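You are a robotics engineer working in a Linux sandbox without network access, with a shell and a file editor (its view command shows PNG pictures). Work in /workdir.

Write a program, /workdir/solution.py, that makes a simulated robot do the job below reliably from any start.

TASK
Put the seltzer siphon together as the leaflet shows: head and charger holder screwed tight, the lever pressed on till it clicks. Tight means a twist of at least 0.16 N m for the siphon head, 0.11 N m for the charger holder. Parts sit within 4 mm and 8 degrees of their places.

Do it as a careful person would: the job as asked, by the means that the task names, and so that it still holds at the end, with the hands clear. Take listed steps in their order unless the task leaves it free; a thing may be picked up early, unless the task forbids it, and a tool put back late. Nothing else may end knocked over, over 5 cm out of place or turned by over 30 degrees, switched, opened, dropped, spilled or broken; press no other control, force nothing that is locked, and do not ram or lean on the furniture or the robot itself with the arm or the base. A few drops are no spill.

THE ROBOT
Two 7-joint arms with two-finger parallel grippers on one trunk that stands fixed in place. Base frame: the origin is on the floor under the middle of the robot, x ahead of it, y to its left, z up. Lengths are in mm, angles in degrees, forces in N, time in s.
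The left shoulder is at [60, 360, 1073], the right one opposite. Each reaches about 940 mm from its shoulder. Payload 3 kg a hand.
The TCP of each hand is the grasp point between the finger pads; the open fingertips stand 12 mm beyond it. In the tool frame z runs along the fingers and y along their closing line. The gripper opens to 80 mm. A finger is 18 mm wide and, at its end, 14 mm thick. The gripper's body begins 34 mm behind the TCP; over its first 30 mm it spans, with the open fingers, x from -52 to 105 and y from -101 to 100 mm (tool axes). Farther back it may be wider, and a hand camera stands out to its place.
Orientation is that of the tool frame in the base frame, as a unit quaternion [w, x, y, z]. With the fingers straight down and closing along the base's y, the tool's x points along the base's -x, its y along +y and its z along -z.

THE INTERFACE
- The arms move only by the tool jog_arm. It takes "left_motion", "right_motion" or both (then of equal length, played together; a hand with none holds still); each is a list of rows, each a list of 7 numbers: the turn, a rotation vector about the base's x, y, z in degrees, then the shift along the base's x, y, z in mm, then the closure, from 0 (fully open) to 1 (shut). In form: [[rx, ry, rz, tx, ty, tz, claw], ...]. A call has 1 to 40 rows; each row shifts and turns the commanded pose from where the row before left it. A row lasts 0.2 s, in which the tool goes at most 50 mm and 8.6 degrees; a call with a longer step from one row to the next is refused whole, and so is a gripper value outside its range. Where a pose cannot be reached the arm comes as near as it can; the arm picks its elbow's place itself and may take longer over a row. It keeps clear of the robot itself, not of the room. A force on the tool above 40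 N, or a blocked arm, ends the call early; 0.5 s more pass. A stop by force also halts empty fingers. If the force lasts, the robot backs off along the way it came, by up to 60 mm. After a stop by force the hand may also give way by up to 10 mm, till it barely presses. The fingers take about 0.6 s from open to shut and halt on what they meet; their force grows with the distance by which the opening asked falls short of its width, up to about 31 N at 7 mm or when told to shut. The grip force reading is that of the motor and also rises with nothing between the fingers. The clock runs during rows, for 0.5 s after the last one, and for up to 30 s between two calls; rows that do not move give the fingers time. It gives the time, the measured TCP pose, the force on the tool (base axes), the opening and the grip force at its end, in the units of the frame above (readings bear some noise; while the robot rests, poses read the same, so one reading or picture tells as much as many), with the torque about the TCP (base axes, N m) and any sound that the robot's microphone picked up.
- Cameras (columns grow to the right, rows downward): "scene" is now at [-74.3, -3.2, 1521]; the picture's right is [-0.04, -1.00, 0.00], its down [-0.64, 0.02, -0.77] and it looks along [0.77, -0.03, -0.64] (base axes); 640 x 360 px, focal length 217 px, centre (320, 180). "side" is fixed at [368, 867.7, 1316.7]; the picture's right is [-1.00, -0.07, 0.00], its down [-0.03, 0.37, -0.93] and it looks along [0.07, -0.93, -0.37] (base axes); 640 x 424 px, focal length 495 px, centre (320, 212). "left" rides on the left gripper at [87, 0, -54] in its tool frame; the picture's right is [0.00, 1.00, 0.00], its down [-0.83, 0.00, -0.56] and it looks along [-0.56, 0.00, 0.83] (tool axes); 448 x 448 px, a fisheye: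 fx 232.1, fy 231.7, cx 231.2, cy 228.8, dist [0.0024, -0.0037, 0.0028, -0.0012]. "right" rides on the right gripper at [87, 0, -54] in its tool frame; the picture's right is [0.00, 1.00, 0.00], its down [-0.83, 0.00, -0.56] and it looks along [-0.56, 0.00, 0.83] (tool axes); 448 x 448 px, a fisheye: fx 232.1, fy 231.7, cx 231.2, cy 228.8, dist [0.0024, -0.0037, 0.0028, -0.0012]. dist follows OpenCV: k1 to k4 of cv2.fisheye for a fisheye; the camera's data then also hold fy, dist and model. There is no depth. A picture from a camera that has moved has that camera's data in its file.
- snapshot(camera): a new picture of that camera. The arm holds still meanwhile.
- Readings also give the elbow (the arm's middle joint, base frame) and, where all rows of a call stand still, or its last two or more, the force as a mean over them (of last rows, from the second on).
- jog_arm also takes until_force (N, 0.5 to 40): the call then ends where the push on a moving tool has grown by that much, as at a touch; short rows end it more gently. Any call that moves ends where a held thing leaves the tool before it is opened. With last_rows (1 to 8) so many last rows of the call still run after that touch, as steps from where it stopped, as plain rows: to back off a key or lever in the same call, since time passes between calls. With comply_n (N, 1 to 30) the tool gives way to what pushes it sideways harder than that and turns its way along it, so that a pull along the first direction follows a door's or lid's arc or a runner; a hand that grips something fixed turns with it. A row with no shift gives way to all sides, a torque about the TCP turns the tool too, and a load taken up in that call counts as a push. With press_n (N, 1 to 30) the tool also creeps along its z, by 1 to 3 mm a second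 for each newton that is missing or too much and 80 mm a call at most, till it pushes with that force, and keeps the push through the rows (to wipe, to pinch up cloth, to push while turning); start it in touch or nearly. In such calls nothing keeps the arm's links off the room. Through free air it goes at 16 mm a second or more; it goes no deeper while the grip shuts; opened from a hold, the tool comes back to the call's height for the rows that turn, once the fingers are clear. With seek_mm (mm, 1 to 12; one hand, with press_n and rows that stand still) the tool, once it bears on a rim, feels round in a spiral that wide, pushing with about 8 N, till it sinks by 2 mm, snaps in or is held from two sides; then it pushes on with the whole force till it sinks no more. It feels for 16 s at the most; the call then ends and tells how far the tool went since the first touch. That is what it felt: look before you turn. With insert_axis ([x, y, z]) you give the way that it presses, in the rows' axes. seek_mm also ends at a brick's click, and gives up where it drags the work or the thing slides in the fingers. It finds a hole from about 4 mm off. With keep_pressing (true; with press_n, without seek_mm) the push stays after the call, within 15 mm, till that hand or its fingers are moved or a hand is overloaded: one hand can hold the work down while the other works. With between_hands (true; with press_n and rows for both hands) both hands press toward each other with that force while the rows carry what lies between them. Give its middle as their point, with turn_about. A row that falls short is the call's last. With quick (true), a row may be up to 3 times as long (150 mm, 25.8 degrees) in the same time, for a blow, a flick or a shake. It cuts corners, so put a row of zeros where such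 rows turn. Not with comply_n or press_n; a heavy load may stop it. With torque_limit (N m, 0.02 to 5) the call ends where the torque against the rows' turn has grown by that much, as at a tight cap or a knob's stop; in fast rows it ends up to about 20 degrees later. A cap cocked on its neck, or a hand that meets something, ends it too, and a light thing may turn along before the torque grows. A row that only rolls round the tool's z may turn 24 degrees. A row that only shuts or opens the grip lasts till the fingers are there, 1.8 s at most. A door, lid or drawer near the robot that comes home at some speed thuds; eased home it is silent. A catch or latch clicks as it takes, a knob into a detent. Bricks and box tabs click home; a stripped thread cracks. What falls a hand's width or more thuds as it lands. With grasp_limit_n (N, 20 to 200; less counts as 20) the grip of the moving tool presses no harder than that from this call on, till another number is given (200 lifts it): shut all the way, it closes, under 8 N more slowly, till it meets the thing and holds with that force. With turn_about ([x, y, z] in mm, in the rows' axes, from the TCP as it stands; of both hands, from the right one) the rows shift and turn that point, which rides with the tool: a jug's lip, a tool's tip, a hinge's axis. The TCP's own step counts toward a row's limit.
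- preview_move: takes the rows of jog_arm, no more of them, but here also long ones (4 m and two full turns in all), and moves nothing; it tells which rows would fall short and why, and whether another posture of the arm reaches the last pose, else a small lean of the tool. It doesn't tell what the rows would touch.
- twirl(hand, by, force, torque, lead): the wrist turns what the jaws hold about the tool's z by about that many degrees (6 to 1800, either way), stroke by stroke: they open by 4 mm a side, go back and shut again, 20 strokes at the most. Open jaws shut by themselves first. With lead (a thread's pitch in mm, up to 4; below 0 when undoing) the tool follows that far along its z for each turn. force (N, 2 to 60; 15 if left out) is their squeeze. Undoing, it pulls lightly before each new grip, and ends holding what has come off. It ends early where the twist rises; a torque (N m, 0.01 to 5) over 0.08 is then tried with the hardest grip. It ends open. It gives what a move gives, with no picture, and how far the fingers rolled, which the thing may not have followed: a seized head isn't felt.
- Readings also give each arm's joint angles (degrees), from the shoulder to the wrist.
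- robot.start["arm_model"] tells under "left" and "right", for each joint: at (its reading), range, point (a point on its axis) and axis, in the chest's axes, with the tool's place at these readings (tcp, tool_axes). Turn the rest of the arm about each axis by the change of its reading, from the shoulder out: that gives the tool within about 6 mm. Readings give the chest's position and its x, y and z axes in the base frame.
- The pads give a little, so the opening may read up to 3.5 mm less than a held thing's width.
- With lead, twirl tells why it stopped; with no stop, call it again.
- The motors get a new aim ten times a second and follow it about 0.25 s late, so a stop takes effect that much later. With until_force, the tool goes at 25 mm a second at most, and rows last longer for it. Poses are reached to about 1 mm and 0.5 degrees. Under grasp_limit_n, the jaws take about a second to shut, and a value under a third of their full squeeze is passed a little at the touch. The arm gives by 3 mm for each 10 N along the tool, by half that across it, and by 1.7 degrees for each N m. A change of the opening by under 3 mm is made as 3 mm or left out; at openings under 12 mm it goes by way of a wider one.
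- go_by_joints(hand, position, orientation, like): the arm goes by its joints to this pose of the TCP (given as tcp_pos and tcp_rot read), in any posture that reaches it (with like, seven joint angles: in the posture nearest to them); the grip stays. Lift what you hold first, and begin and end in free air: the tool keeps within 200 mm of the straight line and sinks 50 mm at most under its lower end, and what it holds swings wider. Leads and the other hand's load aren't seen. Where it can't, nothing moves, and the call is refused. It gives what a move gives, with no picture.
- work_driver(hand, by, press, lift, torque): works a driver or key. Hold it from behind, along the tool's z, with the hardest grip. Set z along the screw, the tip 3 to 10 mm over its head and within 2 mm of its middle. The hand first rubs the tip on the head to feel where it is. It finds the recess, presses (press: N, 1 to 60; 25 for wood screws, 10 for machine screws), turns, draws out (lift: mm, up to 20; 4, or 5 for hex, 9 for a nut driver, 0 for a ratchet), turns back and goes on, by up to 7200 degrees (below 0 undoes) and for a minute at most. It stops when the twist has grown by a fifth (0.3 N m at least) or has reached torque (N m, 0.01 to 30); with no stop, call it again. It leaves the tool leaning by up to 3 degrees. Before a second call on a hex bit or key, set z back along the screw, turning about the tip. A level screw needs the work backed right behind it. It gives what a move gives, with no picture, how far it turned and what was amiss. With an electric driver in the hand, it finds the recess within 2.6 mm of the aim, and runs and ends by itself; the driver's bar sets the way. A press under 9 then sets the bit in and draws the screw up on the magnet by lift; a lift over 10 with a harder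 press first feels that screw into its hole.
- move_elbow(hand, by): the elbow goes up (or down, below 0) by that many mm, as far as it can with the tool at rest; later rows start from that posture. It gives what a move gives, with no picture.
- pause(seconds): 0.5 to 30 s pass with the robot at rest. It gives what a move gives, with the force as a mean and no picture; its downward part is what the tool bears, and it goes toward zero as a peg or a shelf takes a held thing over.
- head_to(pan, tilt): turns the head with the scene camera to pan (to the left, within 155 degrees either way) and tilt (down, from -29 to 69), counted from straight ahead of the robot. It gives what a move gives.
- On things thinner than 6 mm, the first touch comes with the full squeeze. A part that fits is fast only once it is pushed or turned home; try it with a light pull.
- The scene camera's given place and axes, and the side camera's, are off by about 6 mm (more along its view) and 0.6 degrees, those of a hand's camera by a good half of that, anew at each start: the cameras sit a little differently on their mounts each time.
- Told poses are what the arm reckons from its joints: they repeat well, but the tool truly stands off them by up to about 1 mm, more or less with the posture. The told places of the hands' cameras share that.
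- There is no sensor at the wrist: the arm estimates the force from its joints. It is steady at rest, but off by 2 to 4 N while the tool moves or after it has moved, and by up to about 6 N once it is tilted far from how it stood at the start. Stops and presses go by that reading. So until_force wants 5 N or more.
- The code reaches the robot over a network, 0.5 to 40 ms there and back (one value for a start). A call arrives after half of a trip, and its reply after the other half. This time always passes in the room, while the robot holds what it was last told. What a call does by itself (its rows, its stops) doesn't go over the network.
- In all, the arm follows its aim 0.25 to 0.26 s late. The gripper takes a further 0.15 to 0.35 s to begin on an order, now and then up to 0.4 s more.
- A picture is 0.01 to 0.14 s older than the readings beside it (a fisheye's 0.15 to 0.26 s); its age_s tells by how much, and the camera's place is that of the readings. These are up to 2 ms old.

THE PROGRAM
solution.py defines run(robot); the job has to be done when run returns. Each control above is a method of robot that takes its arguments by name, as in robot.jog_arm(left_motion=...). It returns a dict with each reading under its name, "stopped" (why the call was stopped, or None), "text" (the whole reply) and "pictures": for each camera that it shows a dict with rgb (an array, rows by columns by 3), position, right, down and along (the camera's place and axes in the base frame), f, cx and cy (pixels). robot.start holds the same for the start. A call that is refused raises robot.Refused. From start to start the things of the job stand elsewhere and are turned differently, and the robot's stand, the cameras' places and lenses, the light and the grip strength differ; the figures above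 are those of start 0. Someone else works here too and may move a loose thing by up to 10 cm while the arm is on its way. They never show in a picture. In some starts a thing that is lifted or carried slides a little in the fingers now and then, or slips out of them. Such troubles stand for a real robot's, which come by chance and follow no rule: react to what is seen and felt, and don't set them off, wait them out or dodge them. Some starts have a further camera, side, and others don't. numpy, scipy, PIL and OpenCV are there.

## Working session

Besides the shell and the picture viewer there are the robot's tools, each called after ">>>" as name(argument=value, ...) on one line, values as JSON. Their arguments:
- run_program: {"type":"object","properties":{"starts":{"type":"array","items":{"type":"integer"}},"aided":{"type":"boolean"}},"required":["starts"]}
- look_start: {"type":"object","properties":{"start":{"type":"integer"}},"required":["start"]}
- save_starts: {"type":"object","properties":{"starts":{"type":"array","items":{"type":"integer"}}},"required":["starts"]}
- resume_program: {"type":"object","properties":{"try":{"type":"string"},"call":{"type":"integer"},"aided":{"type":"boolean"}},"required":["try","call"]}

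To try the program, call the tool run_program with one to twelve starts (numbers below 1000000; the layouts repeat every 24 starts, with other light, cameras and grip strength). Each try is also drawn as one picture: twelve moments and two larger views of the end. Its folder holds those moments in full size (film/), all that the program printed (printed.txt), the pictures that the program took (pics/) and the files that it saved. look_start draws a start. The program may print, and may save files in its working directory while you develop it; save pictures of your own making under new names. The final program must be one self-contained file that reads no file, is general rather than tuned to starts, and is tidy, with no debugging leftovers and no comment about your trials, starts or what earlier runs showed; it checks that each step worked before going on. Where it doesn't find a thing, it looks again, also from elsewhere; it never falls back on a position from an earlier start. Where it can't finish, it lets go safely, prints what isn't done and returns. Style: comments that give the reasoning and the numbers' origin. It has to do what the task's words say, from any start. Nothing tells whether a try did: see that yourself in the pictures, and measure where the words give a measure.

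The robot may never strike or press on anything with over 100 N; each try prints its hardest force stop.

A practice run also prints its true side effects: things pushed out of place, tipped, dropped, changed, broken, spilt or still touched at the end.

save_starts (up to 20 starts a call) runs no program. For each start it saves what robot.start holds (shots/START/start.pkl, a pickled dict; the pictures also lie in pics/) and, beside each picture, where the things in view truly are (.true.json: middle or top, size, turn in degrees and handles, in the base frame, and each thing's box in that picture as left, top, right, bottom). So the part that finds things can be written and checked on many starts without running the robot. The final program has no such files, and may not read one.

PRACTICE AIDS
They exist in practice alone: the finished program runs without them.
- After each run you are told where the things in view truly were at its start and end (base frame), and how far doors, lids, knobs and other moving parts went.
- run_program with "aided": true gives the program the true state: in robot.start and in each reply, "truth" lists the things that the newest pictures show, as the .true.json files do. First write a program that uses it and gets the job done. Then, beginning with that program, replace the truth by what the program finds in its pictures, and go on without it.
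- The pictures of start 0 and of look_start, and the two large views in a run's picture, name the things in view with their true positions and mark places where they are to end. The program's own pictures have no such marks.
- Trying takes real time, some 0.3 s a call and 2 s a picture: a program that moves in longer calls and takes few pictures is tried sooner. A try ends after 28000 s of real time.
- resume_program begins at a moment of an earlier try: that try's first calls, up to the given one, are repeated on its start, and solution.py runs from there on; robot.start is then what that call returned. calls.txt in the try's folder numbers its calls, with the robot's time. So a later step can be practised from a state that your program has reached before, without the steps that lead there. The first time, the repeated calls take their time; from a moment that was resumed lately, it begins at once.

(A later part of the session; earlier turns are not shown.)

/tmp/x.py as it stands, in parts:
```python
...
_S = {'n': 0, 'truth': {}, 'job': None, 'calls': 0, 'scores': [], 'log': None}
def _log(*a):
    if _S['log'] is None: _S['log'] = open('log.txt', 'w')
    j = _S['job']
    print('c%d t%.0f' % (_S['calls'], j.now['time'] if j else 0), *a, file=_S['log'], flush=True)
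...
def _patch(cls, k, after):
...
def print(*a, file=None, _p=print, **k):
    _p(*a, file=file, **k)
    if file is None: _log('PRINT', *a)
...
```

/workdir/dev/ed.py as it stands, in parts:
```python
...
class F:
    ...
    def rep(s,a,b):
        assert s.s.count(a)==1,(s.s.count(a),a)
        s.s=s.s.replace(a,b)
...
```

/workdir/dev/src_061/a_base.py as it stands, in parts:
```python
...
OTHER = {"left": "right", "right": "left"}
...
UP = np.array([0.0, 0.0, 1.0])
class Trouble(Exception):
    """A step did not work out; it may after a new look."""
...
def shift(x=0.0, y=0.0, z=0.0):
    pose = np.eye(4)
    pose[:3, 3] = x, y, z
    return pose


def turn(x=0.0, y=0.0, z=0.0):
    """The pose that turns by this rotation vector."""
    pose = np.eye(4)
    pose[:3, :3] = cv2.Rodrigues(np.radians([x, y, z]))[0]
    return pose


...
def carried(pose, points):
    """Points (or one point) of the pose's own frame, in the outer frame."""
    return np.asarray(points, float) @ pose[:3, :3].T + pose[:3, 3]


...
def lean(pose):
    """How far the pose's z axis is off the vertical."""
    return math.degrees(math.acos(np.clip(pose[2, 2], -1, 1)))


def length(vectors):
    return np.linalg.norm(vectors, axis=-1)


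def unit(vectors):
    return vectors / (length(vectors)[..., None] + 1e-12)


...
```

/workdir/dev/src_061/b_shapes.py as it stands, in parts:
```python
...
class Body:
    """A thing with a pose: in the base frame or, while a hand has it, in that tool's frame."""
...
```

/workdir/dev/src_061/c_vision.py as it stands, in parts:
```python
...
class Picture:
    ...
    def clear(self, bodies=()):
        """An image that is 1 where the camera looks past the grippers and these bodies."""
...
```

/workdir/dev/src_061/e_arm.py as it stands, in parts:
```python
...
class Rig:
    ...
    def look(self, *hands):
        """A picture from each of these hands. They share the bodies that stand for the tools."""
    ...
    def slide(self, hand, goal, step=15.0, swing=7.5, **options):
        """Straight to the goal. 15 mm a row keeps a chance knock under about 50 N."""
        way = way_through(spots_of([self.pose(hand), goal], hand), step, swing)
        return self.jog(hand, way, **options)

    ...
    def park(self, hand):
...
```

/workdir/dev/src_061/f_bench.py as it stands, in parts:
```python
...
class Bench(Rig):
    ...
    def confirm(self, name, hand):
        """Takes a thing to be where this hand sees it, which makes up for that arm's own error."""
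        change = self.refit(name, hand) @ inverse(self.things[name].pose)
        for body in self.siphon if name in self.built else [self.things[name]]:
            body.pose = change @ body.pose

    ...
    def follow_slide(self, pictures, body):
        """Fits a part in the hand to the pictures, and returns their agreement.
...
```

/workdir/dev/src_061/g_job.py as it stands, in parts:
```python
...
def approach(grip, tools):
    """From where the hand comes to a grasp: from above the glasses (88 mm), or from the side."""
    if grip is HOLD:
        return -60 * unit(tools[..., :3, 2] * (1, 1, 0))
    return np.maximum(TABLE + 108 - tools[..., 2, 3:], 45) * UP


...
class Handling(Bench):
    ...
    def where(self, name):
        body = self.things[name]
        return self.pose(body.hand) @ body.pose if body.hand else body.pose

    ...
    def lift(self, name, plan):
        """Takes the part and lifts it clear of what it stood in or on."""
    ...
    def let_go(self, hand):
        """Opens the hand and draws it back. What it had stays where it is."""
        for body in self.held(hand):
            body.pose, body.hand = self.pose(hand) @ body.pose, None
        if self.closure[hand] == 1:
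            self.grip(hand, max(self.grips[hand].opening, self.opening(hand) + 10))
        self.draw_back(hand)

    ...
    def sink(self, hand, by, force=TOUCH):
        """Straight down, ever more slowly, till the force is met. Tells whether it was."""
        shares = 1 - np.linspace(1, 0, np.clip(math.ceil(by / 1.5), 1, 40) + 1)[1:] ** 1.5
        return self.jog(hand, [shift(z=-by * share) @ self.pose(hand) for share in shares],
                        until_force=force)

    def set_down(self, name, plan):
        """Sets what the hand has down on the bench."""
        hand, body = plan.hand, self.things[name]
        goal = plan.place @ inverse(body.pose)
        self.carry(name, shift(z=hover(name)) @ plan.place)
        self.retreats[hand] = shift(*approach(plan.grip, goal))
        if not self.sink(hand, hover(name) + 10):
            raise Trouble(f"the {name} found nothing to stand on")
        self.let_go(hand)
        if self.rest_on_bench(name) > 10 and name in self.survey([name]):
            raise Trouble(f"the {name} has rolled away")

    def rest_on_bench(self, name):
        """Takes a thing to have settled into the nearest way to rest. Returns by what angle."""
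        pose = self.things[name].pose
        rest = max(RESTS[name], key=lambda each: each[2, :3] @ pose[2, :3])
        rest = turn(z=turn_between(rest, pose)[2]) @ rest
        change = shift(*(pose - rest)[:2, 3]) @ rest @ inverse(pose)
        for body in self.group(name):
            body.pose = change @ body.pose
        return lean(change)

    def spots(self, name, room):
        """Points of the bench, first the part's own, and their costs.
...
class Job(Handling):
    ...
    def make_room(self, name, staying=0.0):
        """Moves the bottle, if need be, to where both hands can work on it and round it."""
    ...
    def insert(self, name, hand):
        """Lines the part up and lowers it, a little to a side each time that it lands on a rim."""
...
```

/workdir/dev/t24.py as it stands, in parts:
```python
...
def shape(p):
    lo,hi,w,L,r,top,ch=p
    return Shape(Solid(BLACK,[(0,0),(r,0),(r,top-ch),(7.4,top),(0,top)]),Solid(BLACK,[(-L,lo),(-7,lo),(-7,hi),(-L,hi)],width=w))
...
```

View /workdir/runs/061_start188/film.png

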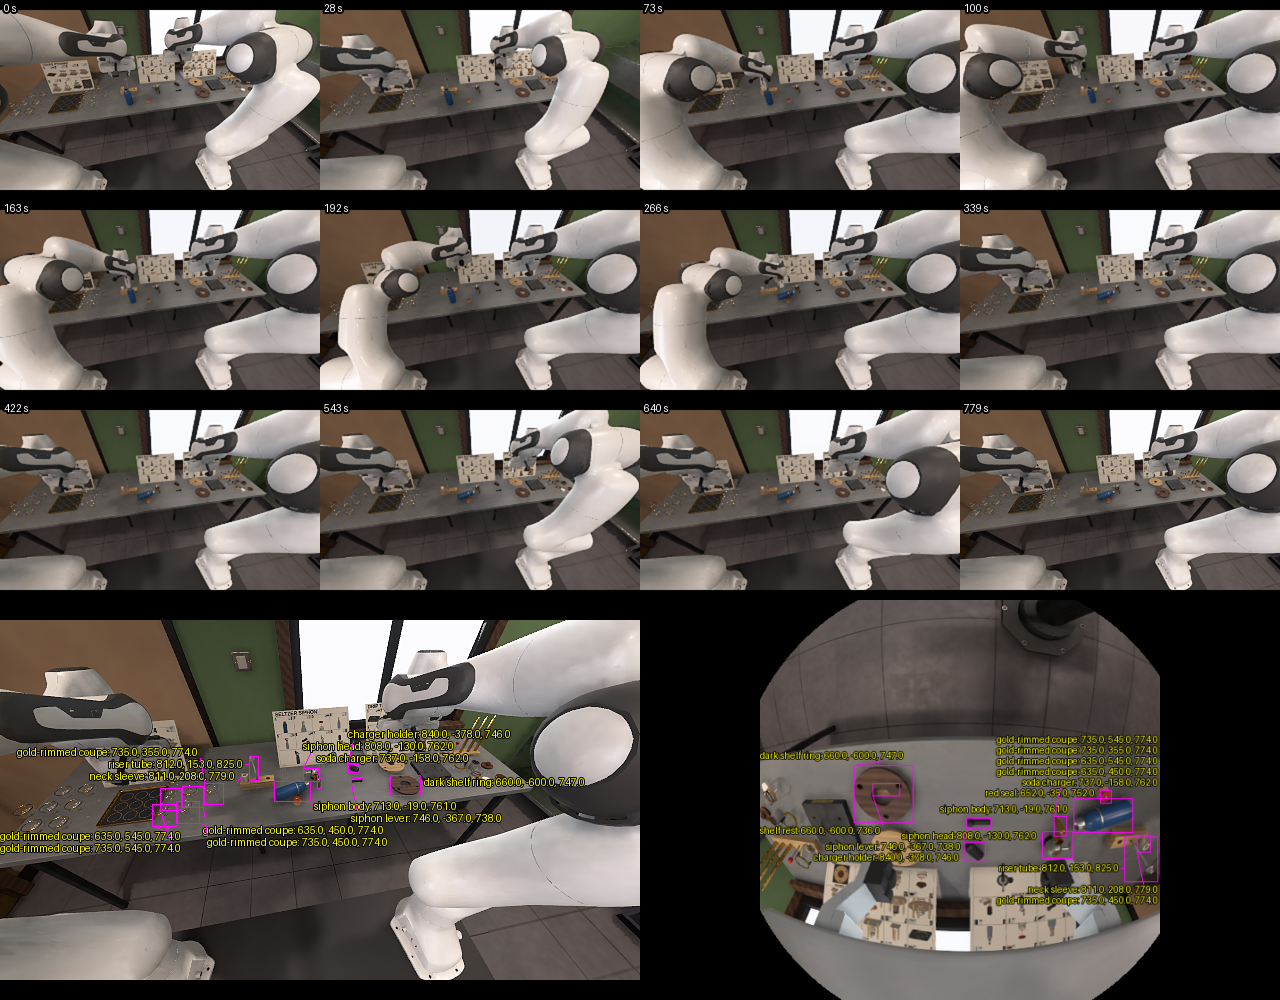

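```bash
cd /workdir; cat dev/resume.py | head -40; cat > solution.py <<'E'
import numpy as np
def run(robot):
    for cam in ('left','scene','right'):
        r=robot.snapshot(camera=cam)
        t=r.get('truth'); t=t.get('things',[]) if isinstance(t,dict) else t
        print(cam,[ (x['name'],x['centre'],x['tilt'],x['yaw']) for x in t if x['name']=='siphon body'])
    r=robot.pause(seconds=1); print(r['left_tcp_pos'],r['left_contact_force'],r['left_moment'],r['left_opening'])
E
sed -n 1,259p src/f_bench.py
```

```text
# resume.py 030s15 k [extra.py]: builds a solution.py that takes up the job with the knowledge of look k
import sys,subprocess,base64,zlib
from vt import *
_,B,d=loadk(sys.argv[1].replace('s','_start'),int(sys.argv[2])); st=pickle.load(open('/workdir/shots/0/start.pkl','rb'))
def plain(x):
    if isinstance(x,dict): return {k:plain(v) for k,v in x.items()}
    if isinstance(x,(list,tuple)): return [plain(v) for v in x]
    return x.tolist() if hasattr(x,'tolist') else x
S=plain({k:d.get(k) for k in ('mounts','things','built','strangers','edge','greys','told','turned')}); S['told']=S['told'] or {h:MOUNT.tolist() for h in HANDS}
S0=loadk(sys.argv[1].replace('s','_start'),9)[2]['strangers']; S['clutter']=S0.tolist()
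S['start']=plain({k:st[k] for k in ('arm_model','chest position','chest axes')})
code='''
import base64, zlib
_R = pickle.loads(zlib.decompress(base64.b64decode(%r)))
_init = Job.__init__
def _resumed(self, robot):
    r = dict(robot.pause(seconds=0.5)); r.update(_R['start']); r['pictures'] = {h: robot.snapshot(camera=h)['pictures'][h] for h in HANDS}; robot.start = r
    _init(self, robot); _S['job'] = self
    for h in HANDS: self.mounts[h].pose = np.array(_R['mounts'][h]); self.told_mounts[h] = np.array(_R['told'][h]); self.greys[h] = np.array(_R['greys'][h]); self.closure[h] = 1 - self.opening(h) / 80
    self.things = {k: Body(SHAPES[k], np.array(T), h) for k, (T, h) in _R['things'].items()}
    self.built, self.edge, self.strangers, self.calibrated = _R['built'], _R['edge'], np.array(_R['strangers'], float), True
    self.turned = _R['turned'] or self.turned; self.clutter = np.array(_R['clutter'], float)
    for k, (step, n) in list(STEPS.items())[:-1]:
        if n in self.built and (step is not Job.screw or n != self.built[-1] or self.turned[n] > 700): del STEPS[k]
Job.__init__ = _resumed
'''%base64.b64encode(zlib.compress(pickle.dumps(S))).decode()
open('/tmp/res.py','w').write(open('/workdir/dev/wrap.py').read()+code+''.join(open(a).read() for a in sys.argv[3:]))
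subprocess.run(['python3','/workdir/dev/build.py','/tmp/res.py'],cwd='/workdir'); print(d['built'],d['by'])

# ---------------------------------------------------------------------------- knowing the bench

# Where each hand looks from (x, y) and the yaws of its pictures. Several yaws at one place
# tell how the camera sits on the hand.
STATIONS = {"left": [((690, 150), (75, 0, -100)), ((730, 0), (-160,))],
            "right": [((690, -330), (-75, 0, 100)), ((740, -170), (160,))]}
LOOKOUT = 1050.0  # the fingers then pass 45 mm over the finished siphon
LANDMARKS = ("bottle", "rack", "seal")  # plain to find even with a camera that is off
LOOSE = ("tube", "sleeve", "head", "holder", "charger", "lever")  # each masks the later ones
EXPECTED = 0.1  # what is added to a thing's agreement at a place where it is expected


class Bench(Rig):
    """Finds the things and keeps track of them."""

    def __init__(self, robot):
        super().__init__(robot)
        self.built, self.calibrated = ["bottle"], False
        self.grasps = {}  # each tool's pose in the frame of its part, as it took that
        self.clutter = np.empty((0, 3))  # the strangers from before any part could stray
        self.refuted = []  # parts as they were expected where a close look didn't show them
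        self.scores = {}  # how well the last survey bore each thing out

    @property
    def siphon(self):
        return [self.things[name] for name in self.built if name in self.things]

    def tour(self, aside):
        """Pictures of the whole bench by the empty hands, a list for each station."""
        stations = []
        for hand in HANDS:
            if not self.held(hand):
                self.park(OTHER[hand])
                self.grip(hand, 80)
                for point, yaws in STATIONS[hand]:
                    stations.append([])
                    for yaw in yaws:
                        self.travel(hand, tool_pose((*np.add(point, aside), LOOKOUT), yaw), rest=2)
                        stations[-1] += self.look(hand)
                self.park(hand)
        return stations

    def survey(self, wanted):
        """Finds all things anew. While a wanted one is missing it looks again from elsewhere."""
        for aside in ((0, 0), (-80, -130), (-40, 130)):
            stations = self.tour(aside)
            pictures = sum(stations, [])
            if not self.calibrated:
                self.find_mounts(pictures)
            whole = len(stations) == 4  # one hand alone doesn't see all of the bench
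            missing = [name for name in LANDMARKS if not self.spot(name, pictures, whole)]
            self.adjust(stations, LANDMARKS)
            missing += [name for name in LOOSE if not self.spot(name, pictures, whole)]
            self.calibrated = True
            if whole:
                self.edge = front_edge(pictures)
                self.strangers = strangers(pictures, self.standing(), self.edge)
            if not (missing or len(self.clutter)):
                self.clutter = self.strangers
            if not set(missing) & {"bottle", *wanted}:
                break
        return missing

    def find_mounts(self, pictures):
        """A camera sits off its told place, mostly along its view. The fingers show how far."""
        for hand, mount in self.mounts.items():
            own = [picture for picture in pictures if picture.hand == hand]
            # The error of the tool's reading doesn't turn with the hand, so it averages out.
            mount.pose = self.told_mounts[hand] = np.mean(
                [inverse(each.tools[hand].pose) @ camera_pose(each.data) for each in own], 0)
            for picture in own:
                self.steady(picture)
            search(own, lambda picture: picture.fingers[picture.hand],
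                   Play([mount], [10, 10, 14, 0, 0, 0], mount.pose), count=4000)
            fit(own, [], [Play([mount], [3, 3, 6, 0.1, 0.1, 0.1], mount.pose)])

    def adjust(self, stations, names):
        """Fits these things to all pictures at once, and at first the cameras' mounts too."""
        bodies = [self.things[name] for name in names if self.things.get(name) in self.standing()
                  and name not in self.built[1:]]
        plays = [Play(self.siphon if body in self.siphon else [body], [3, 3, 0, 0, 0, 2])
                 for body in bodies]
        plays += [Play([picture.tools[picture.hand] for picture in station],
                       [0.5, 0.5, 0.5, 0.05, 0.05, 0.05]) for station in stations]
        if not self.calibrated:
            plays += [Play([mount], [3, 3, 3, 0.4, 0.4, 0.4]) for mount in self.mounts.values()]
        fit(sum(stations, []), bodies, plays, self.standing())

    def on_siphon(self, name):
        """Whether a part is known to be up on the bottle, rightly seated or not."""
        body = self.things.get(name)
        if name == "bottle" or body not in self.standing() or "bottle" not in self.things:
            return False
        top = carried(body.pose, body.shape.top) - self.things["bottle"].pose[:3, 3]
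        return length(top[:2]) < 50 and top[2] > 170

    def match(self, name, pictures):
        """Looks for a thing where it was or belongs, then lying anywhere, then propped up."""
        old = self.things.get(name)
        others = self.standing(old, *map(self.things.get, IN_RACK if name == "rack" else ()))
        if name == "bottle" and old is not None:
            name = "belly"  # the neck may be covered by now

        def best_of(poses):
            return max([NO_MATCH, *(settled(name, pose, pictures, others) for pose in poses)],
                       key=SCORE)

        poses = [] if old is None or self.refutals(old) else [old.pose]
        if "rack" in self.things:
            poses += [self.things["rack"].pose @ place for place in IN_RACK.get(name, ())]
        body, score = best_of(poses)
        best = (body, score + EXPECTED) if score > FOUND else NO_MATCH
        if score < LIKELY:
            # At first a part is as it was laid out, since nothing can have fallen yet.
            rests = (SET_UP.get(name, []) + RESTS[name])[:None if self.calibrated else 1]
            best = max(best, find(name, rests, pictures, others, self.clutter), key=SCORE)
        usual = 0.9 if name == "seal" else LIKELY  # red shows so well that a near miss gets 0.8
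        if SCORE(best) < usual and self.calibrated:
            rests = ON_RACK.get(name, []) + PROPPED.get(name, [])
            odd = find(name, rests, pictures, others, self.clutter, propped)
            if name == "tube" and "seal" in self.built:
                odd = max(odd, best_of(self.things["bottle"].pose @ HANGING), key=SCORE)
            best = odd if SCORE(odd) > max(LIKELY, SCORE(best) + 0.05) else best
        body, score = best
        # A weak match doesn't count where it has turned out to be something else before.
        return best if score > LIKELY or score > FOUND and not self.refutals(body) else NO_MATCH

    def refutals(self, body):
        """How often a close look has failed to show the thing at about this place."""
        return sum(length(old.middle - body.middle) < 12
                   for old in self.refuted if old.shape is body.shape)

    def spot(self, name, pictures, forget):
        """Notes where a thing is. Tells whether that's known well enough without another look."""
        old = self.things.get(name)
        if name in self.built[1:] or self.on_siphon(name) or old is not None and old.hand:
            self.scores[name] = 1.0
            return True
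        body, self.scores[name] = self.match(name, pictures)
        if name == "bottle" and old is not None:
            if body is not None:
                self.siphon_moved(body.pose[:3, 3] - old.pose[:3, 3], pictures)
        elif body is not None:
            self.things[name] = body
            if name == "seal" and abs(body.pose[2] - SET_UP[name][0][2]).max() < 0.1:
                self.things["peg"] = Body(SHAPES["peg"], body.pose @ inverse(SEAL_ON_PEG))
        elif forget:
            self.things.pop(name, None)
        return self.scores[name] > FOUND + EXPECTED

    def siphon_moved(self, by, pictures):
        """The bottle is round, so only a head on it can tell whether it has been turned too."""
        bodies = [self.things[name] for name in ("bottle", *filter(self.on_siphon, self.things))]
        for body in bodies:
            body.pose = shift(*by) @ body.pose
        if "head" in self.built:
            head = self.things["head"]
            yaw = turn_between(head.pose, turned_head(head.pose, pictures, self.standing(head)))[2]
            Play(bodies, [0, 0, 0, 0, 0, 1]).set(yaw)

    def refit(self, name, hand):
        """A thing's pose in a close picture by this hand, if it is still there."""
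        old, pictures = self.things[name], self.look(hand)
        body, score = settled(name, old.pose, pictures, self.standing(old))
        if name == "lever" and score < LIKELY:  # from afar its sides are hard to tell apart
            other, better = max((settled(name, pose, pictures, self.standing(old))
                                 for pose in rolled_over(body)), key=SCORE)
            if better > max(LIKELY, score + EXPECTED):
                body, score = other, better
            if length(turn_between(old.pose, body.pose)) > 45:
                self.things[name] = body
                raise Trouble("the lever lies on another side than it seemed to")
        if score >= STILL_THERE:
            return body.pose
        if name in self.built[1:]:
            return old.pose  # the other hand has the bottle; it only shows badly against the floor
        self.refuted.append(Body(old.shape, old.pose))
        raise Gone(f"the {name} isn't where it was")

    def confirm(self, name, hand):
        """Takes a thing to be where this hand sees it, which makes up for that arm's own error."""
        change = self.refit(name, hand) @ inverse(self.things[name].pose)
        for body in self.siphon if name in self.built else [self.things[name]]:
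            body.pose = change @ body.pose

    def watch(self, hand, point, drop=0.0):
        """Brings this hand's camera to see the point from the side, across the other's view.

        It leaves room for the other hand to come down by drop.
        """
        theirs = self.pose(OTHER[hand])
        across = heading(point - (theirs @ self.mounts[OTHER[hand]].pose)[:3, 3])
        gripper = placed_balls(shift(z=-40) @ theirs, hand_balls(0)[10:])  # it will come lower
        off_axis = point - self.things["bottle"].pose[:3, 3]
        dark = any((body.shape.stuff == BLACK).all() for body in self.held(OTHER[hand]))
        tools, costs = [], []
        for yaw, away, up, tilt in itertools.product(
                -SIDE[hand] * np.arange(-20, 150, 20), (260, 330), (50, 110, 170), (25, 45)):
            ahead = turn(z=yaw)[:3, 0]
            eye = point - away * ahead + up * UP
            tools.append(tool_pose(eye, yaw, tilt) @ shift(*-self.mounts[hand].pose[:3, 3]))
            hidden = (ramp(gaps(gripper, np.linspace(point, eye, 30)), 12, -6)
                      + ramp(off_axis @ ahead, 0.4 * SOCKET, SOCKET))
            # Edges show best against the bench; the room behind may be as dark as a part.
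            behind = point + (point - eye) * (point[2] - TABLE) / up
            on_bench = self.edge + 30 < behind[0] < 1000 and abs(behind[1]) < 600
            costs.append(away / 50 + up / 300 + 3 * math.cos(math.radians(yaw - across)) ** 2
                         + 3 * hidden - (2.5 if dark else 1.2) * on_bench)
        costs = costs + jostling(placed_balls(np.array(tools), hand_balls(80)),
                                 self.balls(OTHER[hand]) - (0, 0, drop, 0))
        self.closure[hand] = 0.0
        self.travel_to_best(hand, tools, costs + self.rate(hand, tools, 80))

    def sight(self, hand, body=None):
        """Fits the siphon, and a part that the hand holds over it, to a picture by each hand.

        The result is true for the working arm: the watching one is taken to be the one that
        is off. Returns the pictures.
        """
        pictures = self.look(hand, OTHER[hand])
        siphon, others = self.siphon, list(self.things.values())
        watcher = Play([pictures[1].tools[OTHER[hand]]], [1.5, 1.5, 1.5, 0.2, 0.2, 0.2])
        search(pictures, lambda _: siphon, Play(siphon, [4, 4, 0, 0, 0, 0]), others)
        fit(pictures, siphon, [Play(siphon, [3, 3, 0, 0, 0, 3]), watcher], others, (4, 2, 2))
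        if agreement(pictures, self.things["bottle"], others) < FOUND:
            raise Trouble("the bottle isn't where it was")
        if body is not None and self.follow_slide(pictures, body) < STILL_THERE:
            raise Trouble("the part can't be made out in the fingers")
        return pictures

    def follow_slide(self, pictures, body):
        """Fits a part in the hand to the pictures, and returns their agreement.

        Between the pads a part can slide and swing, but not shift from one to the other.
        Its weight draws it along its own axis. A slide across that is believed only if the
        side view bears it out, since the hand's own camera can hardly tell it.
        """
        others, best, most = self.standing(), body.pose, 0.0
        grasp = self.grasps[body.hand]
        starts = [(0, body.pose), (0, inverse(grasp))]
        starts += [(1, turn(y=swing) @ inverse(grasp)) for swing in (0, 9, -9, 20, -20, 35, -35)]
        for slack, pose in starts:
            guess = Body(body.shape, pose, body.hand)
            pivot = turn(y=math.degrees(math.atan2(pose[0, 2], pose[2, 2])))
            if slack:
                search(pictures, lambda _, guess=guess: [guess],
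                       Play([guess], [9, 0, 16, 0, 6, 0], pivot), others, 3000)
            fit(pictures, [guess], [Play([guess], [1.2, 0.3, 2, 0.3, 1.5, 2], pivot)], others,
                (4, 2, 2))
            across = length((inverse(guess.pose) - grasp)[:2, 3])
            doubt = ramp(across, 1, 6) * ramp(agreement(pictures[1:], guess, others), SURE, FOUND)
            score = agreement(pictures, guess, others) - 0.05 * slack - 0.2 * doubt
            if score > most:
                best, most = guess.pose, score
            if slack and most > SURE:
                break
        body.pose = best
        return most
```

>>> resume_program(try="061_start188", call=97, aided=true)

```text
start 188: the program ran to its end; ended at 264 s after 4 calls; force stops 0; side effects: ss body is still touched; picture: runs/062_start188/film.png
truly, at the start (base frame, mm): siphon body middle [655.0, 142.0, 819.0], turned 11.0 degrees; neck sleeve middle [811.0, 208.0, 779.0], turned -89.0 degrees; red seal middle [652.0, -35.0, 752.0], turned -119.0 degrees; riser tube middle [812.0, 153.0, 825.0], turned -89.0 degrees; soda charger middle [737.0, -158.0, 762.0], turned -101.0 degrees; siphon head middle [808.0, -130.0, 762.0], turned 91.0 degrees; siphon lever middle [746.0, -367.0, 738.0], turned -90.0 degrees; charger holder middle [840.0, -378.0, 746.0], turned -142.0 degrees; drying peg middle [652.0, -35.0, 743.0], turned -119.0 degrees
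truly, at the end (base frame, mm): siphon body middle [688.0, 67.0, 823.0], turned 2.0 degrees; neck sleeve middle [811.0, 208.0, 779.0], turned -89.0 degrees; red seal middle [652.0, -35.0, 752.0], turned -119.0 degrees; riser tube middle [812.0, 153.0, 825.0], turned -89.0 degrees; soda charger middle [737.0, -158.0, 762.0], turned -101.0 degrees; siphon head middle [808.0, -130.0, 762.0], turned 91.0 degrees; siphon lever middle [746.0, -367.0, 738.0], turned -90.0 degrees; charger holder middle [840.0, -378.0, 746.0], turned -142.0 degrees; drying peg middle [652.0, -35.0, 743.0], turned -119.0 degrees; drying block middle [812.0, 153.0, 750.0], turned -89.0 degrees; gold-rimmed coupe middle [735.0, 355.0, 774.0], turned -90.0 degrees; leaflet middle [1029.0, -176.0, 863.0], turned -91.0 degrees; dark shelf ring middle [660.0, -600.0, 747.0], turned -90.0 degrees; gold-rimmed coupe middle [735.0, 450.0, 774.0], turned -90.0 degrees; gold-rimmed coupe middle [635.0, 450.0, 774.0], turned -90.0 degrees; shelf rest middle [660.0, -600.0, 736.0], turned -90.0 degrees
left [('siphon body', [688.0, 67.0, 823.0], 19, 2.0)]
scene [('siphon body', [688.0, 67.0, 823.0], 19, 2.0)]
right [('siphon body', [688.0, 67.0, 823.0], 19, 2.0)]
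[698.3, 41.0, 907.8] [-0.2, 1.8, -2.1] [-0.27, 0.2, 0.05] 34.3
```

```bash
cd /workdir; python3 - <<'E'
import sys; sys.path.insert(0,'dev')
from ed import F
with F('src/g_job.py') as f:
    f.rep('''            raise Trouble(f"the {name} found nothing to stand on")
        self.let_go(hand)
''','''            raise Trouble(f"the {name} found nothing to stand on")
        if name == "bottle":
            self.right_bottle(hand)
        self.let_go(hand)
''')
    f.rep('''    def rest_on_bench(self, name):
''','''    def right_bottle(self, hand):
        """Rocks the bottle, which is on the bench but still in the fingers, till it is upright.

        If it has slid on the way, its foot has dragged and it may lean far enough to fall.
        """
        for _ in range(3):
            belly = Body(SHAPES["belly"], self.things["bottle"].pose, hand)
            score = self.follow_slide(self.look(hand, OTHER[hand]), belly)
            tool, pose = self.pose(hand), self.pose(hand) @ belly.pose
            if score < FOUND or lean(pose) < 6:
                break
            foot = min(carried(pose, belly.shape.points), key=operator.itemgetter(2))
            spoke, axis = tool[:3, 3] - foot, unit(np.cross(pose[:3, 2], UP))
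            self.jog(hand, [shift(*carried(turn(*by * axis), spoke) - spoke) @ tool
                            for by in np.linspace(0, lean(pose), 12)], rest=2)

    def rest_on_bench(self, name):
''')
E
python3 dev/build.py; cat dev/vt.py | head -60; cat src/a_base.py; grep -n "belly" src/*.py; ls runs/062_start188/pics
```

```text
# test helpers: load the sources, stored pictures and truth
import sys,glob,pickle,time; sys.path.insert(0,'/workdir/dev')
for _f in sorted(glob.glob('/workdir/src/*.py')): exec(compile(open(_f).read(),_f,'exec'))
from geo import hcat,vcat
from truth import truth
np.set_printoptions(precision=2,suppress=True,linewidth=170)
def rpose(r,h):
    q=r[h+'_tcp_rot']; T=shift(*r[h+'_tcp_pos']); T[:3,:3]=Rotation.from_quat([*q[1:],q[0]]).as_matrix(); return T
def cpose(p):
    T=shift(*p['position']); T[:3,:3]=Rotation.from_matrix(np.c_[p['right'],p['down'],p['along']]).as_matrix(); return T
def loadpics(files):
    told={};mounts={};out=[]
    for f in files:
        d=pickle.load(open(f,'rb')); r=d['read']; p=d['pic']
        if p.get('model')!='fisheye': continue
        C=cpose(p); h=min(HANDS,key=lambda h:length(carried(rpose(r,h),[87,0,-54])-C[:3,3]))
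        if h not in told: told[h]=inverse(rpose(r,h))@C; mounts[h]=Body(None,told[h].copy(),h)
        tools={k:Body(None,rpose(r,k)) for k in HANDS}; tools[h].pose=C@inverse(told[h])
        P=Picture(p,h,mounts[h],tools,{k:r[k+'_opening'] or -1.8 for k in HANDS},np.array([90,85,82.])); P.truth=d['truth']; P.file=f; out.append(P)
    return out,mounts,told
NAMES={'siphon body':'bottle','neck sleeve':'sleeve','red seal':'seal','riser tube':'tube','siphon head':'head','siphon lever':'lever','soda charger':'charger','charger holder':'holder'}
def true_bodies(things):
    B={}
    if isinstance(things,dict): things=things['things']
    for t in things:
        k=NAMES.get(t['name'])
        if not k: continue
        T=shift(*t['centre'])@turn(z=t['yaw'])
        if t['tilt']>45: T=T@turn(y=90)
        T=T@shift(z=-t['size'][2]/2)
        if k=='head': T=T@shift(-19,-14)
        if k=='lever': T=T@shift(21.5)
        if t['tilt']<2: T[2,3]=t['foot_top_z'][0]
        B[k]=Body(SHAPES[k],T)
    if 'tube' in B and B['tube'].pose[2,3]<740 and 'sleeve' in B and B['sleeve'].pose[2,3]<760:
        p=B['tube'].pose[:3,3]; B['rack']=Body(SHAPES['rack'],shift(p[0],p[1],TABLE)@turn(z=heading(B['tube'].pose[:3,0])))
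    if 'seal' in B and B['seal'].pose[2,3]<760: B['peg']=Body(SHAPES['peg'],shift(*B['seal'].pose[:2,3],TABLE))
    return B
def draw(P,bodies,others=(),size=300,pad=1.25,centre=None,half=None,gam=.65,dots=True,text=''):
    O=[Outline(P,b,[*bodies,*others]) for b in bodies]
    px=np.vstack([o.pixels for o in O])
    if centre is None:
        if not len(px): return np.zeros((size,size,3),np.uint8)
        centre=(px.min(0)+px.max(0))/2; half=max(12,(px.max(0)-px.min(0)).max()/2*pad)
    S=size/(2*half); M=np.array([[-S,0,size/2+S*centre[0]],[0,-S,size/2+S*centre[1]]])
    im=cv2.warpAffine(np.ascontiguousarray(P.data['rgb'][:,:,::-1]),M,(size,size),flags=cv2.INTER_CUBIC)
    im=(255*(im/255.)**gam).astype(np.uint8)
    if dots:
        for o in O:
            for u,b in zip(o.pixels@M[:,:2].T+M[:,2],o.border):
                cv2.circle(im,tuple(np.round(u*16).astype(int)),10,(0,255,0) if b else (255,0,255),-1,cv2.LINE_AA,4)
    cv2.putText(im,text,(2,12),0,.42,(0,255,255))
    return im
def grid(ims,cols,out='/workdir/dev/v.png'):
    cv2.imwrite(out,vcat([hcat(ims[i:i+cols]) for i in range(0,len(ims),cols)]))
def six(T): return np.r_[T[:3,3],turn_between(np.eye(4),T)]
def loadk(run,*ks):
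    """pictures and things as the program had them at its look number k"""
    d0=sorted(glob.glob('/workdir/runs/'+run+'*'),key=len)[0]; pics=[]; mounts=None
    for k in ks[::-1]:
"""Puts the seltzer siphon together: sleeve, seal, riser tube, head, lever, charger, holder.

Every part has a small solid model. The hand cameras find the parts by colour, and the
outlines of the models are then fitted to the edges in the pictures. Grasps and ways are
chosen by playing them through on a model of the arms. One hand brings a part while the
other watches from the side; for screwing, the other hand holds the bottle.
Lengths are in mm and angles in degrees; a pose is a 4 x 4 matrix.
"""
import contextlib
import itertools
import math
import operator
from typing import NamedTuple

import cv2
import numpy as np
from scipy import ndimage
from scipy.spatial import KDTree
from scipy.spatial.distance import cdist
from scipy.spatial.transform import Rotation

HANDS = ("left", "right")
OTHER = {"left": "right", "right": "left"}
SIDE = {"left": 1, "right": -1}
SHOULDERS = {hand: np.array([60.0, 360.0 * SIDE[hand], 1073.0]) for hand in HANDS}
TABLE = 730.0  # height of the bench top
UP = np.array([0.0, 0.0, 1.0])


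class Trouble(Exception):
    """A step did not work out; it may after a new look."""


class NoWay(Trouble):
    """A hand can't get to its goal as things stand. Nothing has moved."""


class Gone(Trouble):
    """A close look doesn't show a thing where it was."""


# ---------------------------------------------------------------------------- poses

def shift(x=0.0, y=0.0, z=0.0):
    pose = np.eye(4)
    pose[:3, 3] = x, y, z
    return pose


def turn(x=0.0, y=0.0, z=0.0):
    """The pose that turns by this rotation vector."""
    pose = np.eye(4)
    pose[:3, :3] = cv2.Rodrigues(np.radians([x, y, z]))[0]
    return pose


def inverse(pose):
    return np.linalg.inv(pose)


def carried(pose, points):
    """Points (or one point) of the pose's own frame, in the outer frame."""
    return np.asarray(points, float) @ pose[:3, :3].T + pose[:3, 3]


def wrapped(angle):
    return (angle + 180) % 360 - 180


def heading(vector):
    return math.degrees(math.atan2(vector[1], vector[0]))


def lean(pose):
    """How far the pose's z axis is off the vertical."""
    return math.degrees(math.acos(np.clip(pose[2, 2], -1, 1)))


def length(vectors):
    return np.linalg.norm(vectors, axis=-1)


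def unit(vectors):
    return vectors / (length(vectors)[..., None] + 1e-12)


def turn_between(first, second):
    """The rotation vector, in base axes, that leads from one pose to another."""
    change = second[..., :3, :3] @ np.swapaxes(first[..., :3, :3], -1, -2)
    return Rotation.from_matrix(change).as_rotvec(degrees=True)


def tool_pose(point, yaw=0.0, tilt=0.0):
    """Fingers down, then swung by tilt toward the heading yaw. The camera trails behind."""
    return shift(*point) @ turn(z=yaw) @ turn(y=180 - tilt)


def level(*yaws):
    """The level directions that have these headings."""
    return tuple(tuple(turn(z=yaw)[:3, 0]) for yaw in yaws)


AROUND, ENDWISE = level(*range(0, 360, 15)), ((0, 0, 1), (0, 0, -1))
src/b_shapes.py:119:    "belly": Shape(BELLY),
src/d_find.py:27:    "belly": [(0, 0)], "bottle": [(0, 0)], "rack": [(0, 0)], "seal": [(0, 0), (90, 0)],
src/d_find.py:44:SIGNS = {"belly": (BLUE, (0, 0, 80), 31), "bottle": (BLUE, (0, 0, 80), 31),
src/f_bench.py:103:            name = "belly"  # the neck may be covered by now
src/g_job.py:341:            belly = Body(SHAPES["belly"], self.things["bottle"].pose, hand)
src/g_job.py:342:            score = self.follow_slide(self.look(hand, OTHER[hand]), belly)
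src/g_job.py:343:            tool, pose = self.pose(hand), self.pose(hand) @ belly.pose
src/g_job.py:346:            foot = min(carried(pose, belly.shape.points), key=operator.itemgetter(2))
120_left.json
120_left.png
121_scene.json
121_scene.png
122_right.json
122_right.png
```

```bash
cd /workdir; cat src/c_vision.py
```

```text
# ---------------------------------------------------------------------------- pictures

# Brightness, red against green and yellow against blue, from R, G and B.
TONES = np.array([[0.3, 0.59, 0.11], [1, -1, 0], [0.5, 0.5, -1]], np.float32)
# The way in which each stuff differs from what is usually around it: in those tones, or in
# how yellow it is for its brightness. That tells the outline of brass from its highlights.
CONTRAST = np.array([[0, 0, 0, 0], [-1, 0, 0, 0], [-0.2, -0.3, -0.9, 0], [0, 1, 0.2, 0],
                     [0, 0, 0, 0.5], [0.2, 0.3, 1, 0]], np.float32)


def ramp(value, low, high):
    return np.clip((value - low) / (high - low), 0, 1)


def likeness(tones, stuff):
    """How much colours (with the bench at brightness 1 and neutral) look like a stuff, 0 to 1."""
    light = tones[..., 0]
    red, yellow = tones[..., 1] / (light + 0.15), tones[..., 2] / (light + 0.15)
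    plain = ramp(np.hypot(red, yellow), 0.4, 0.22)
    if stuff == BLUE:
        return ramp(-yellow, 0.25, 0.5)
    if stuff == RED:
        return ramp(red - 0.6 * np.maximum(yellow, 0), 0.15, 0.35)
    if stuff in (BRASS, WOOD):
        return ramp(yellow, 0.15, 0.35) * ramp(red - yellow, 0.1, -0.05)
    return ramp(light, 0.9, 0.65) * plain if stuff == BLACK else plain


def read_at(image, pixels, outside=0.0):
    flat = pixels.reshape(-1, 2).astype(np.float32)
    padded = np.resize(flat, (len(flat) // 1024 + 1, 1024, 2))  # remap takes no long rows
    values = cv2.remap(image, padded, None, cv2.INTER_LINEAR, borderValue=outside)
    return values.reshape(-1, *image.shape[2:])[:len(flat)].reshape(
        pixels.shape[:-1] + image.shape[2:])


def camera_pose(data):
    pose = shift(*data["position"])
    pose[:3, :3] = Rotation.from_matrix(
        np.c_[data["right"], data["down"], data["along"]]).as_matrix()
    return pose


class Picture:
    """A hand camera's picture, with the poses that both tools had when it was taken."""

    def __init__(self, data, hand, mount, tools, openings, grey):
        self.data, self.hand, self.mount, self.tools = data, hand, mount, tools
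        self.fingers = {name: [Body(FINGER, turn(z=way) @ shift(x=openings[name] / 2), name)
                               for way in (90, -90)] for name in HANDS}
        self.grippers = [body for name in HANDS
                         for body in self.fingers[name] + [Body(PALM, np.eye(4), name)]]
        rgb = np.asarray(data["rgb"], np.float32)
        # The bench is grey and fills most of its plane: it gives exposure and white balance.
        # Seen more flatly than 20 degrees it mirrors the room; then the last grey has to do.
        bench = np.mgrid[560:920:12, -600:500:12, TABLE:TABLE + 1].reshape(3, -1).T
        bench = bench[unit(self.camera[:3, 3] - bench)[:, 2] > 0.34]
        bench = bench[self.shows(bench, self.grippers)]
        self.grey = np.median(read_at(rgb, self.project(bench)), 0) if len(bench) > 200 else grey
        self.tones = rgb / np.maximum(self.grey, 8, dtype=np.float32) @ TONES.T
        self.slopes = {}

    @property
    def camera(self):
        return self.tools[self.hand].pose @ self.mount.pose

    def pose_of(self, body):
        return body.pose if body.hand is None else self.tools[body.hand].pose @ body.pose

    def project(self, points):
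        data, local = self.data, carried(inverse(self.camera), points)
        off = np.hypot(local[..., 0], local[..., 1]) + 1e-9
        angle = np.arctan2(off, local[..., 2])
        bent = angle * np.polyval([*data["dist"][::-1], 1], np.minimum(angle, 1.3) ** 2)
        return (local[..., :2] * (bent / off)[..., None] * (data["f"], data["fy"])
                + (data["cx"], data["cy"]))

    def shows(self, points, bodies=()):
        """Which points lie inside the picture and are not hidden by one of the bodies."""
        pixels = self.project(points)
        rows, columns = self.data["rgb"].shape[:2]
        seen = ((pixels > 4) & (pixels < (columns - 5, rows - 5))).all(1)
        # The fisheye's image circle ends 1.1 rad off its axis.
        seen &= length(pixels - (self.data["cx"], self.data["cy"])) < 1.06 * self.data["f"]
        for body in bodies:
            undo = inverse(self.pose_of(body))
            seen[seen] = ~body.shape.hides(carried(undo, points[seen]),
                                           carried(undo, self.camera[:3, 3]))
        return seen

    def clear(self, bodies=()):
        """An image that is 1 where the camera looks past the grippers and these bodies."""
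        image = np.zeros(self.tones.shape[:2], np.float32)
        cv2.circle(image, (round(self.data["cx"]), round(self.data["cy"])),
                   round(1.06 * self.data["f"]), 1, -1)
        for body in [*self.grippers, *bodies]:
            for solid in body.shape.solids:
                points = carried(self.pose_of(body), solid.samples[::7, 0])
                pixels = self.project(points)[unit(points - self.camera[:3, 3])
                                              @ self.camera[:3, 2] > 0.1]
                if len(pixels):
                    cv2.fillConvexPoly(image, cv2.convexHull(pixels.astype(np.int32)), 0)
        return cv2.erode(image, np.ones((7, 7)))

    def slope(self, blur):
        if blur not in self.slopes:
            soft = cv2.GaussianBlur(self.tones, (0, 0), blur)
            soft = np.dstack([soft, soft[..., 2] / (soft[..., 0] + 0.15)])
            gain = 1.25 * math.hypot(blur, 1.0)  # so that a step gives about its own height
            self.slopes[blur] = [cv2.Sobel(soft, -1, 1 - way, way, ksize=1) * gain
                                 for way in (0, 1)]
        return self.slopes[blur]


class Outline:
    """The edges of a body that a picture should show."""

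    def __init__(self, picture, body, others=(), most=400):
        self.picture, self.body = picture, body
        shape, pose = body.shape, picture.pose_of(body)
        sight = unit(carried(inverse(pose), picture.camera[:3, 3]) - shape.points)
        facing = np.einsum("nkj,nj->nk", shape.samples[:, 2:], sight)
        border = (facing[:, 0] * facing[:, 1] < 0) & ~shape.in_bore
        self.blockers = [*picture.grippers, body, *(other for other in others if other is not body)]
        self.face = np.flatnonzero((facing.min(1) > 0.45) & ~shape.sharp)
        chosen = np.flatnonzero(border | (shape.sharp & (facing.max(1) > 0)))[:most]
        chosen = chosen[picture.shows(carried(pose, shape.points[chosen]), self.blockers)]
        self.points = carried(pose, shape.points[chosen])
        self.pixels = picture.project(self.points)
        # flow[n, j] is how far sample n moves in the picture for 1 mm along base axis j.
        self.flow = (picture.project(self.points[:, None] + 0.1 * np.eye(3))
                     - self.pixels[:, None]) * 10
        tangent, one, two = np.einsum("nkj,njp->knp", shape.samples[chosen, 1:] @ pose[:3, :3].T,
                                      self.flow)
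        self.normal = unit(tangent[:, ::-1] * (1, -1))
        self.normal *= np.where((self.normal * (one + two)).sum(1) < 0, -1, 1)[:, None]
        self.border, self.stuff = border[chosen], shape.stuff[chosen]
        # Samples closer together than 2 px share their evidence; creases are less sure.
        self.weight = np.minimum(length(tangent) * 1.2, 1) * np.where(self.border, 1, 0.6)
        # An edge may be off by a pixel or, from close by, by most of a millimetre.
        away = length(self.points - picture.camera[:3, 3])
        self.doubt = np.maximum(0.8 * picture.data["f"] / away, 1)

    def strength(self, pixels, blur):
        """How well the picture shows each sample's edge at pixels[..., n, :]."""
        across = sum(read_at(slope, pixels) * self.normal[:, way, None].astype(np.float32)
                     for way, slope in enumerate(self.picture.slope(blur)))
        any_step = length(across * np.float32([1, 0.7, 0.7, 0]))
        right_step = np.maximum(-(across * CONTRAST[self.stuff]).sum(-1), 0)
        return np.where(self.border & (self.stuff != GREY),
                        np.minimum(any_step, 2 * right_step + 0.15 * any_step), any_step)

    def edges(self, reach):
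        """The offsets (outward, in doubts) and clearness (0 to 1) of the edges near each sample."""
        offsets = np.arange(-reach - 0.5, reach + 0.6, 0.5)
        probes = self.pixels + np.outer(offsets, self.doubt)[..., None] * self.normal
        profile = self.strength(probes, 0.7)
        before, peak, after = profile[:-2], profile[1:-1], profile[2:]
        is_peak = (peak > before) & (peak >= after)
        nudge = 0.25 * (after - before) / np.maximum(2 * peak - before - after, 1e-6)
        clearness = is_peak * peak ** 2 / (peak ** 2 + 0.1 ** 2 + (0.35 * peak.max(0)) ** 2)
        return offsets[1:-1, None] + nudge * is_peak, clearness

    def colours(self):
        """The likeness of the body's visible faces to their stuffs, and those stuffs."""
        face = self.face[:150]
        points = carried(self.picture.pose_of(self.body), self.body.shape.points[face])
        seen = self.picture.shows(points, self.blockers)
        tones = read_at(self.picture.tones, self.picture.project(points[seen]))
        stuff = self.body.shape.stuff[face][seen]
        return np.choose(stuff, [likeness(tones, each) for each in range(6)]), stuff


class Play:
    """A way in which bodies may be off together: spreads along and about a pivot's axes."""

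    def __init__(self, bodies, spread, pivot=None):
        self.bodies, self.spread = bodies, np.array(spread, float)
        self.pivot = Body(None, shift(*bodies[0].pose[:3, 3]) if pivot is None else pivot,
                          bodies[0].hand)
        self.first = [body.pose for body in bodies]

    def set(self, amounts):
        step = amounts * self.spread
        move = self.pivot.pose @ shift(*step[:3]) @ turn(*step[3:]) @ inverse(self.pivot.pose)
        for body, first in zip(self.bodies, self.first):
            body.pose = move @ first

    def flow(self, outline):
        """How far each sample moves in its picture for one spread of each of the six ways."""
        picture, body = outline.picture, outline.body
        sign = (int(body in self.bodies or picture.tools.get(body.hand) in self.bodies)
                - int(picture.mount in self.bodies or picture.tools[picture.hand] in self.bodies))
        pivot = picture.pose_of(self.pivot)
        axes, arms = pivot[:3, :3].T, outline.points - pivot[:3, 3]
        moves = np.concatenate([np.broadcast_to(axes, (len(arms), 3, 3)),
                                np.radians(np.cross(axes, arms[:, None]))], 1)
        return sign * moves @ outline.flow * self.spread[:, None]


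def fit(pictures, bodies, plays, others=(), reaches=(6, 3, 2)):
    """Moves things within their plays till the bodies' outlines lie on the pictures' edges.

    Each sample is drawn to the clear edges within reach (px), ever more to the nearest one.
    """
    amounts = np.zeros(6 * len(plays))
    for reach in reaches:
        outlines = [Outline(picture, body, [*bodies, *others])
                    for picture in pictures for body in bodies]
        outlines += [Outline(picture, finger) for picture in pictures
                     for finger in picture.fingers[picture.hand]
                     if any(picture.mount in play.bodies for play in plays)]
        outlines = [outline for outline in outlines if len(outline.points)]
        if not outlines:
            return
        rates = np.vstack([np.hstack([np.einsum("nkp,np->nk", play.flow(outline), outline.normal)
                                      for play in plays]) / outline.doubt[:, None]
                           for outline in outlines])
        offsets, clearness = np.concatenate([outline.edges(reach) for outline in outlines], -1)
        weight = np.concatenate([outline.weight for outline in outlines])
        step = np.zeros_like(amounts)
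        for width in np.geomspace(reach / 2, max(reach / 5, 0.6), 12):
            share = clearness * np.exp(-0.5 * ((offsets - rates @ step) / width) ** 2)
            total = share.sum(0) + 1e-9
            pull = rates.T * (weight * total / (total + 0.25))
            step = np.linalg.solve(pull @ rates + np.eye(len(step)),
                                   pull @ ((share * offsets).sum(0) / total) - amounts)
        amounts += step
        for play, own in zip(plays, amounts.reshape(-1, 6)):
            play.set(own)


def agreement(pictures, body, others=()):
    """How well the pictures bear out the body's outline and its colours, from 0 to 1.

    The outline has to show on all sides: one long edge of something else is not enough.
    """
    found, due, likes, stuffs = np.zeros(6), np.zeros(6), [], []
    for picture in pictures:
        outline = Outline(picture, body, others)
        if len(outline.points):
            offsets, clearness = outline.edges(2)
            hit = (ramp(clearness, 0.15, 0.7) * ramp(abs(offsets), 1.8, 0.6)).max(0)
            weight = outline.weight * np.where(outline.border, 1, 0.2)
            outward = np.einsum("njp,np->jn", outline.flow, outline.normal)
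            sector = np.floor(np.arctan2(outward[1], outward[0]) * 3 / np.pi).astype(int) % 6
            found += np.bincount(sector, weight * hit, 6)
            due += np.bincount(sector, weight, 6)
        like, stuff = outline.colours()
        likes, stuffs = np.r_[likes, like], np.r_[stuffs, stuff]
    if due.sum() < 8:
        return 0.0
    edges = np.average(np.sqrt(found / (due + 1e-9)), weights=np.sqrt(due)) ** 2
    shares = [likes[stuffs == each].mean() for each in set(stuffs) if (stuffs == each).sum() > 5]
    return edges * ramp(min(shares, default=0.0), 0.05, 0.5)


# Agreements: parts get 0.5 to 0.95, shadows and other things up to about 0.4, bare bench 0.2.
# A part that is taken to lie in a wrong way can still get 0.65.
STILL_THERE, FOUND, LIKELY, SURE = 0.33, 0.42, 0.7, 0.78

# Evenly strewn points in a six-sided box (steps of square roots of primes never line up).
STREWN = (np.arange(4000)[:, None] * np.sqrt([2, 3, 5, 7, 11, 13]) + 0.5) % 1 * 2 - 1


def search(pictures, bodies, play, others=(), count=400):
    """Sets the play to the best of many tries within its spreads, and returns its score.

    This gets within reach of fit(). bodies(picture) lists what is looked for in a picture.
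    """
    tries = STREWN[:count]
    scores, due = np.zeros(count), 5.0
    for picture in pictures:
        for body in bodies(picture):
            outline = Outline(picture, body, others, most=90)
            if len(outline.points):
                pixels = outline.pixels + np.tensordot(tries, play.flow(outline), (1, 1))
                strength = outline.strength(pixels, 1.5)
                weight = outline.weight * np.where(outline.border, 1, 0.5)
                scores += strength / (strength + 0.25) @ weight
                due += weight.sum()
    play.set(tries[scores.argmax()])
    return scores.max() / due
```

```bash
cd /workdir; cat dev/build.py; cat > dev/x_drag.py <<'E'

# forced drags of the bottle: lifted by next to nothing, then carried
def _drags(self, name):
    global hover
    self.make_room('bottle', staying=3)
    keep = hover
    rng = np.random.default_rng(int(self.now['time'] * 10))
    for n in range(6):
        grip = GRIPS['bottle'][n % 2]
        bottle = self.things['bottle']
        points, costs = self.spots('bottle', 100)
        d = length(points - points[0]); costs = costs + 100 * ((d < 60) | (d > 110)) + rng.random(len(d)) * 3
        place = shift(*points[costs.argmin()] - points[0]) @ bottle.pose
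        plan = self.plan('bottle', bottle.pose, [grip], place[None], 15)
        if plan.cost == np.inf: _log('no plan'); continue
        self.lift('bottle', plan); hand = plan.hand
        self.sink(hand, 18)
        way = unit(self.pose(hand)[:3, 0] * (1, 1, 0)); way = way * np.sign(way @ (place - self.where('bottle'))[:3, 3])
        far = (40, 70, 25, 50, 0, 0)[n]
        self.slide(hand, shift(*far * way) @ self.pose(hand), 4, until_force=20)
        self.retreats[hand] = shift(*approach(plan.grip, self.pose(hand)))
        self.sink(hand, 18, 5 if n < 4 else TOUCH)
        _log('DRAG', 'HOLD' if grip is HOLD else 'neck', far, 'along x' if way @ self.pose(hand)[:3, 0] > 0 else 'against x')
        self.right_bottle(hand)
        self.let_go(hand); self.rest_on_bench('bottle')
        self.confirm('bottle', hand); self.park(hand)
STEPS.clear(); STEPS['drags'] = (_drags, 'bottle')
def _fs(s, r, P, b):
    t = _S['truth'].get('bottle', {})
    _log('  seen k%d lean %.1f true %s score %.2f' % (_S['n'], lean(s.pose(b.hand) @ b.pose), t.get('tilt'), r), 'err', carried(s.pose(b.hand) @ b.pose, (0, 0, 89)) - t.get('centre', 0), 'F', s.now[b.hand + '_contact_force'])
_patch(Bench, 'follow_slide', _fs)
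E
cat dev/wrap.py dev/x_drag.py > /tmp/x.py; python3 dev/build.py /tmp/x.py; python3 -c "import solution"
```

```text
import glob,sys
def source(dev=None):
    s=''.join(open(f).read() for f in sorted(glob.glob('/workdir/src/*.py')))
    return s.rstrip()+'\n'+(open(dev).read() if dev else '')
if __name__=='__main__':
    open('/workdir/solution.py','w').write(source(sys.argv[1] if len(sys.argv)>1 else None))
```

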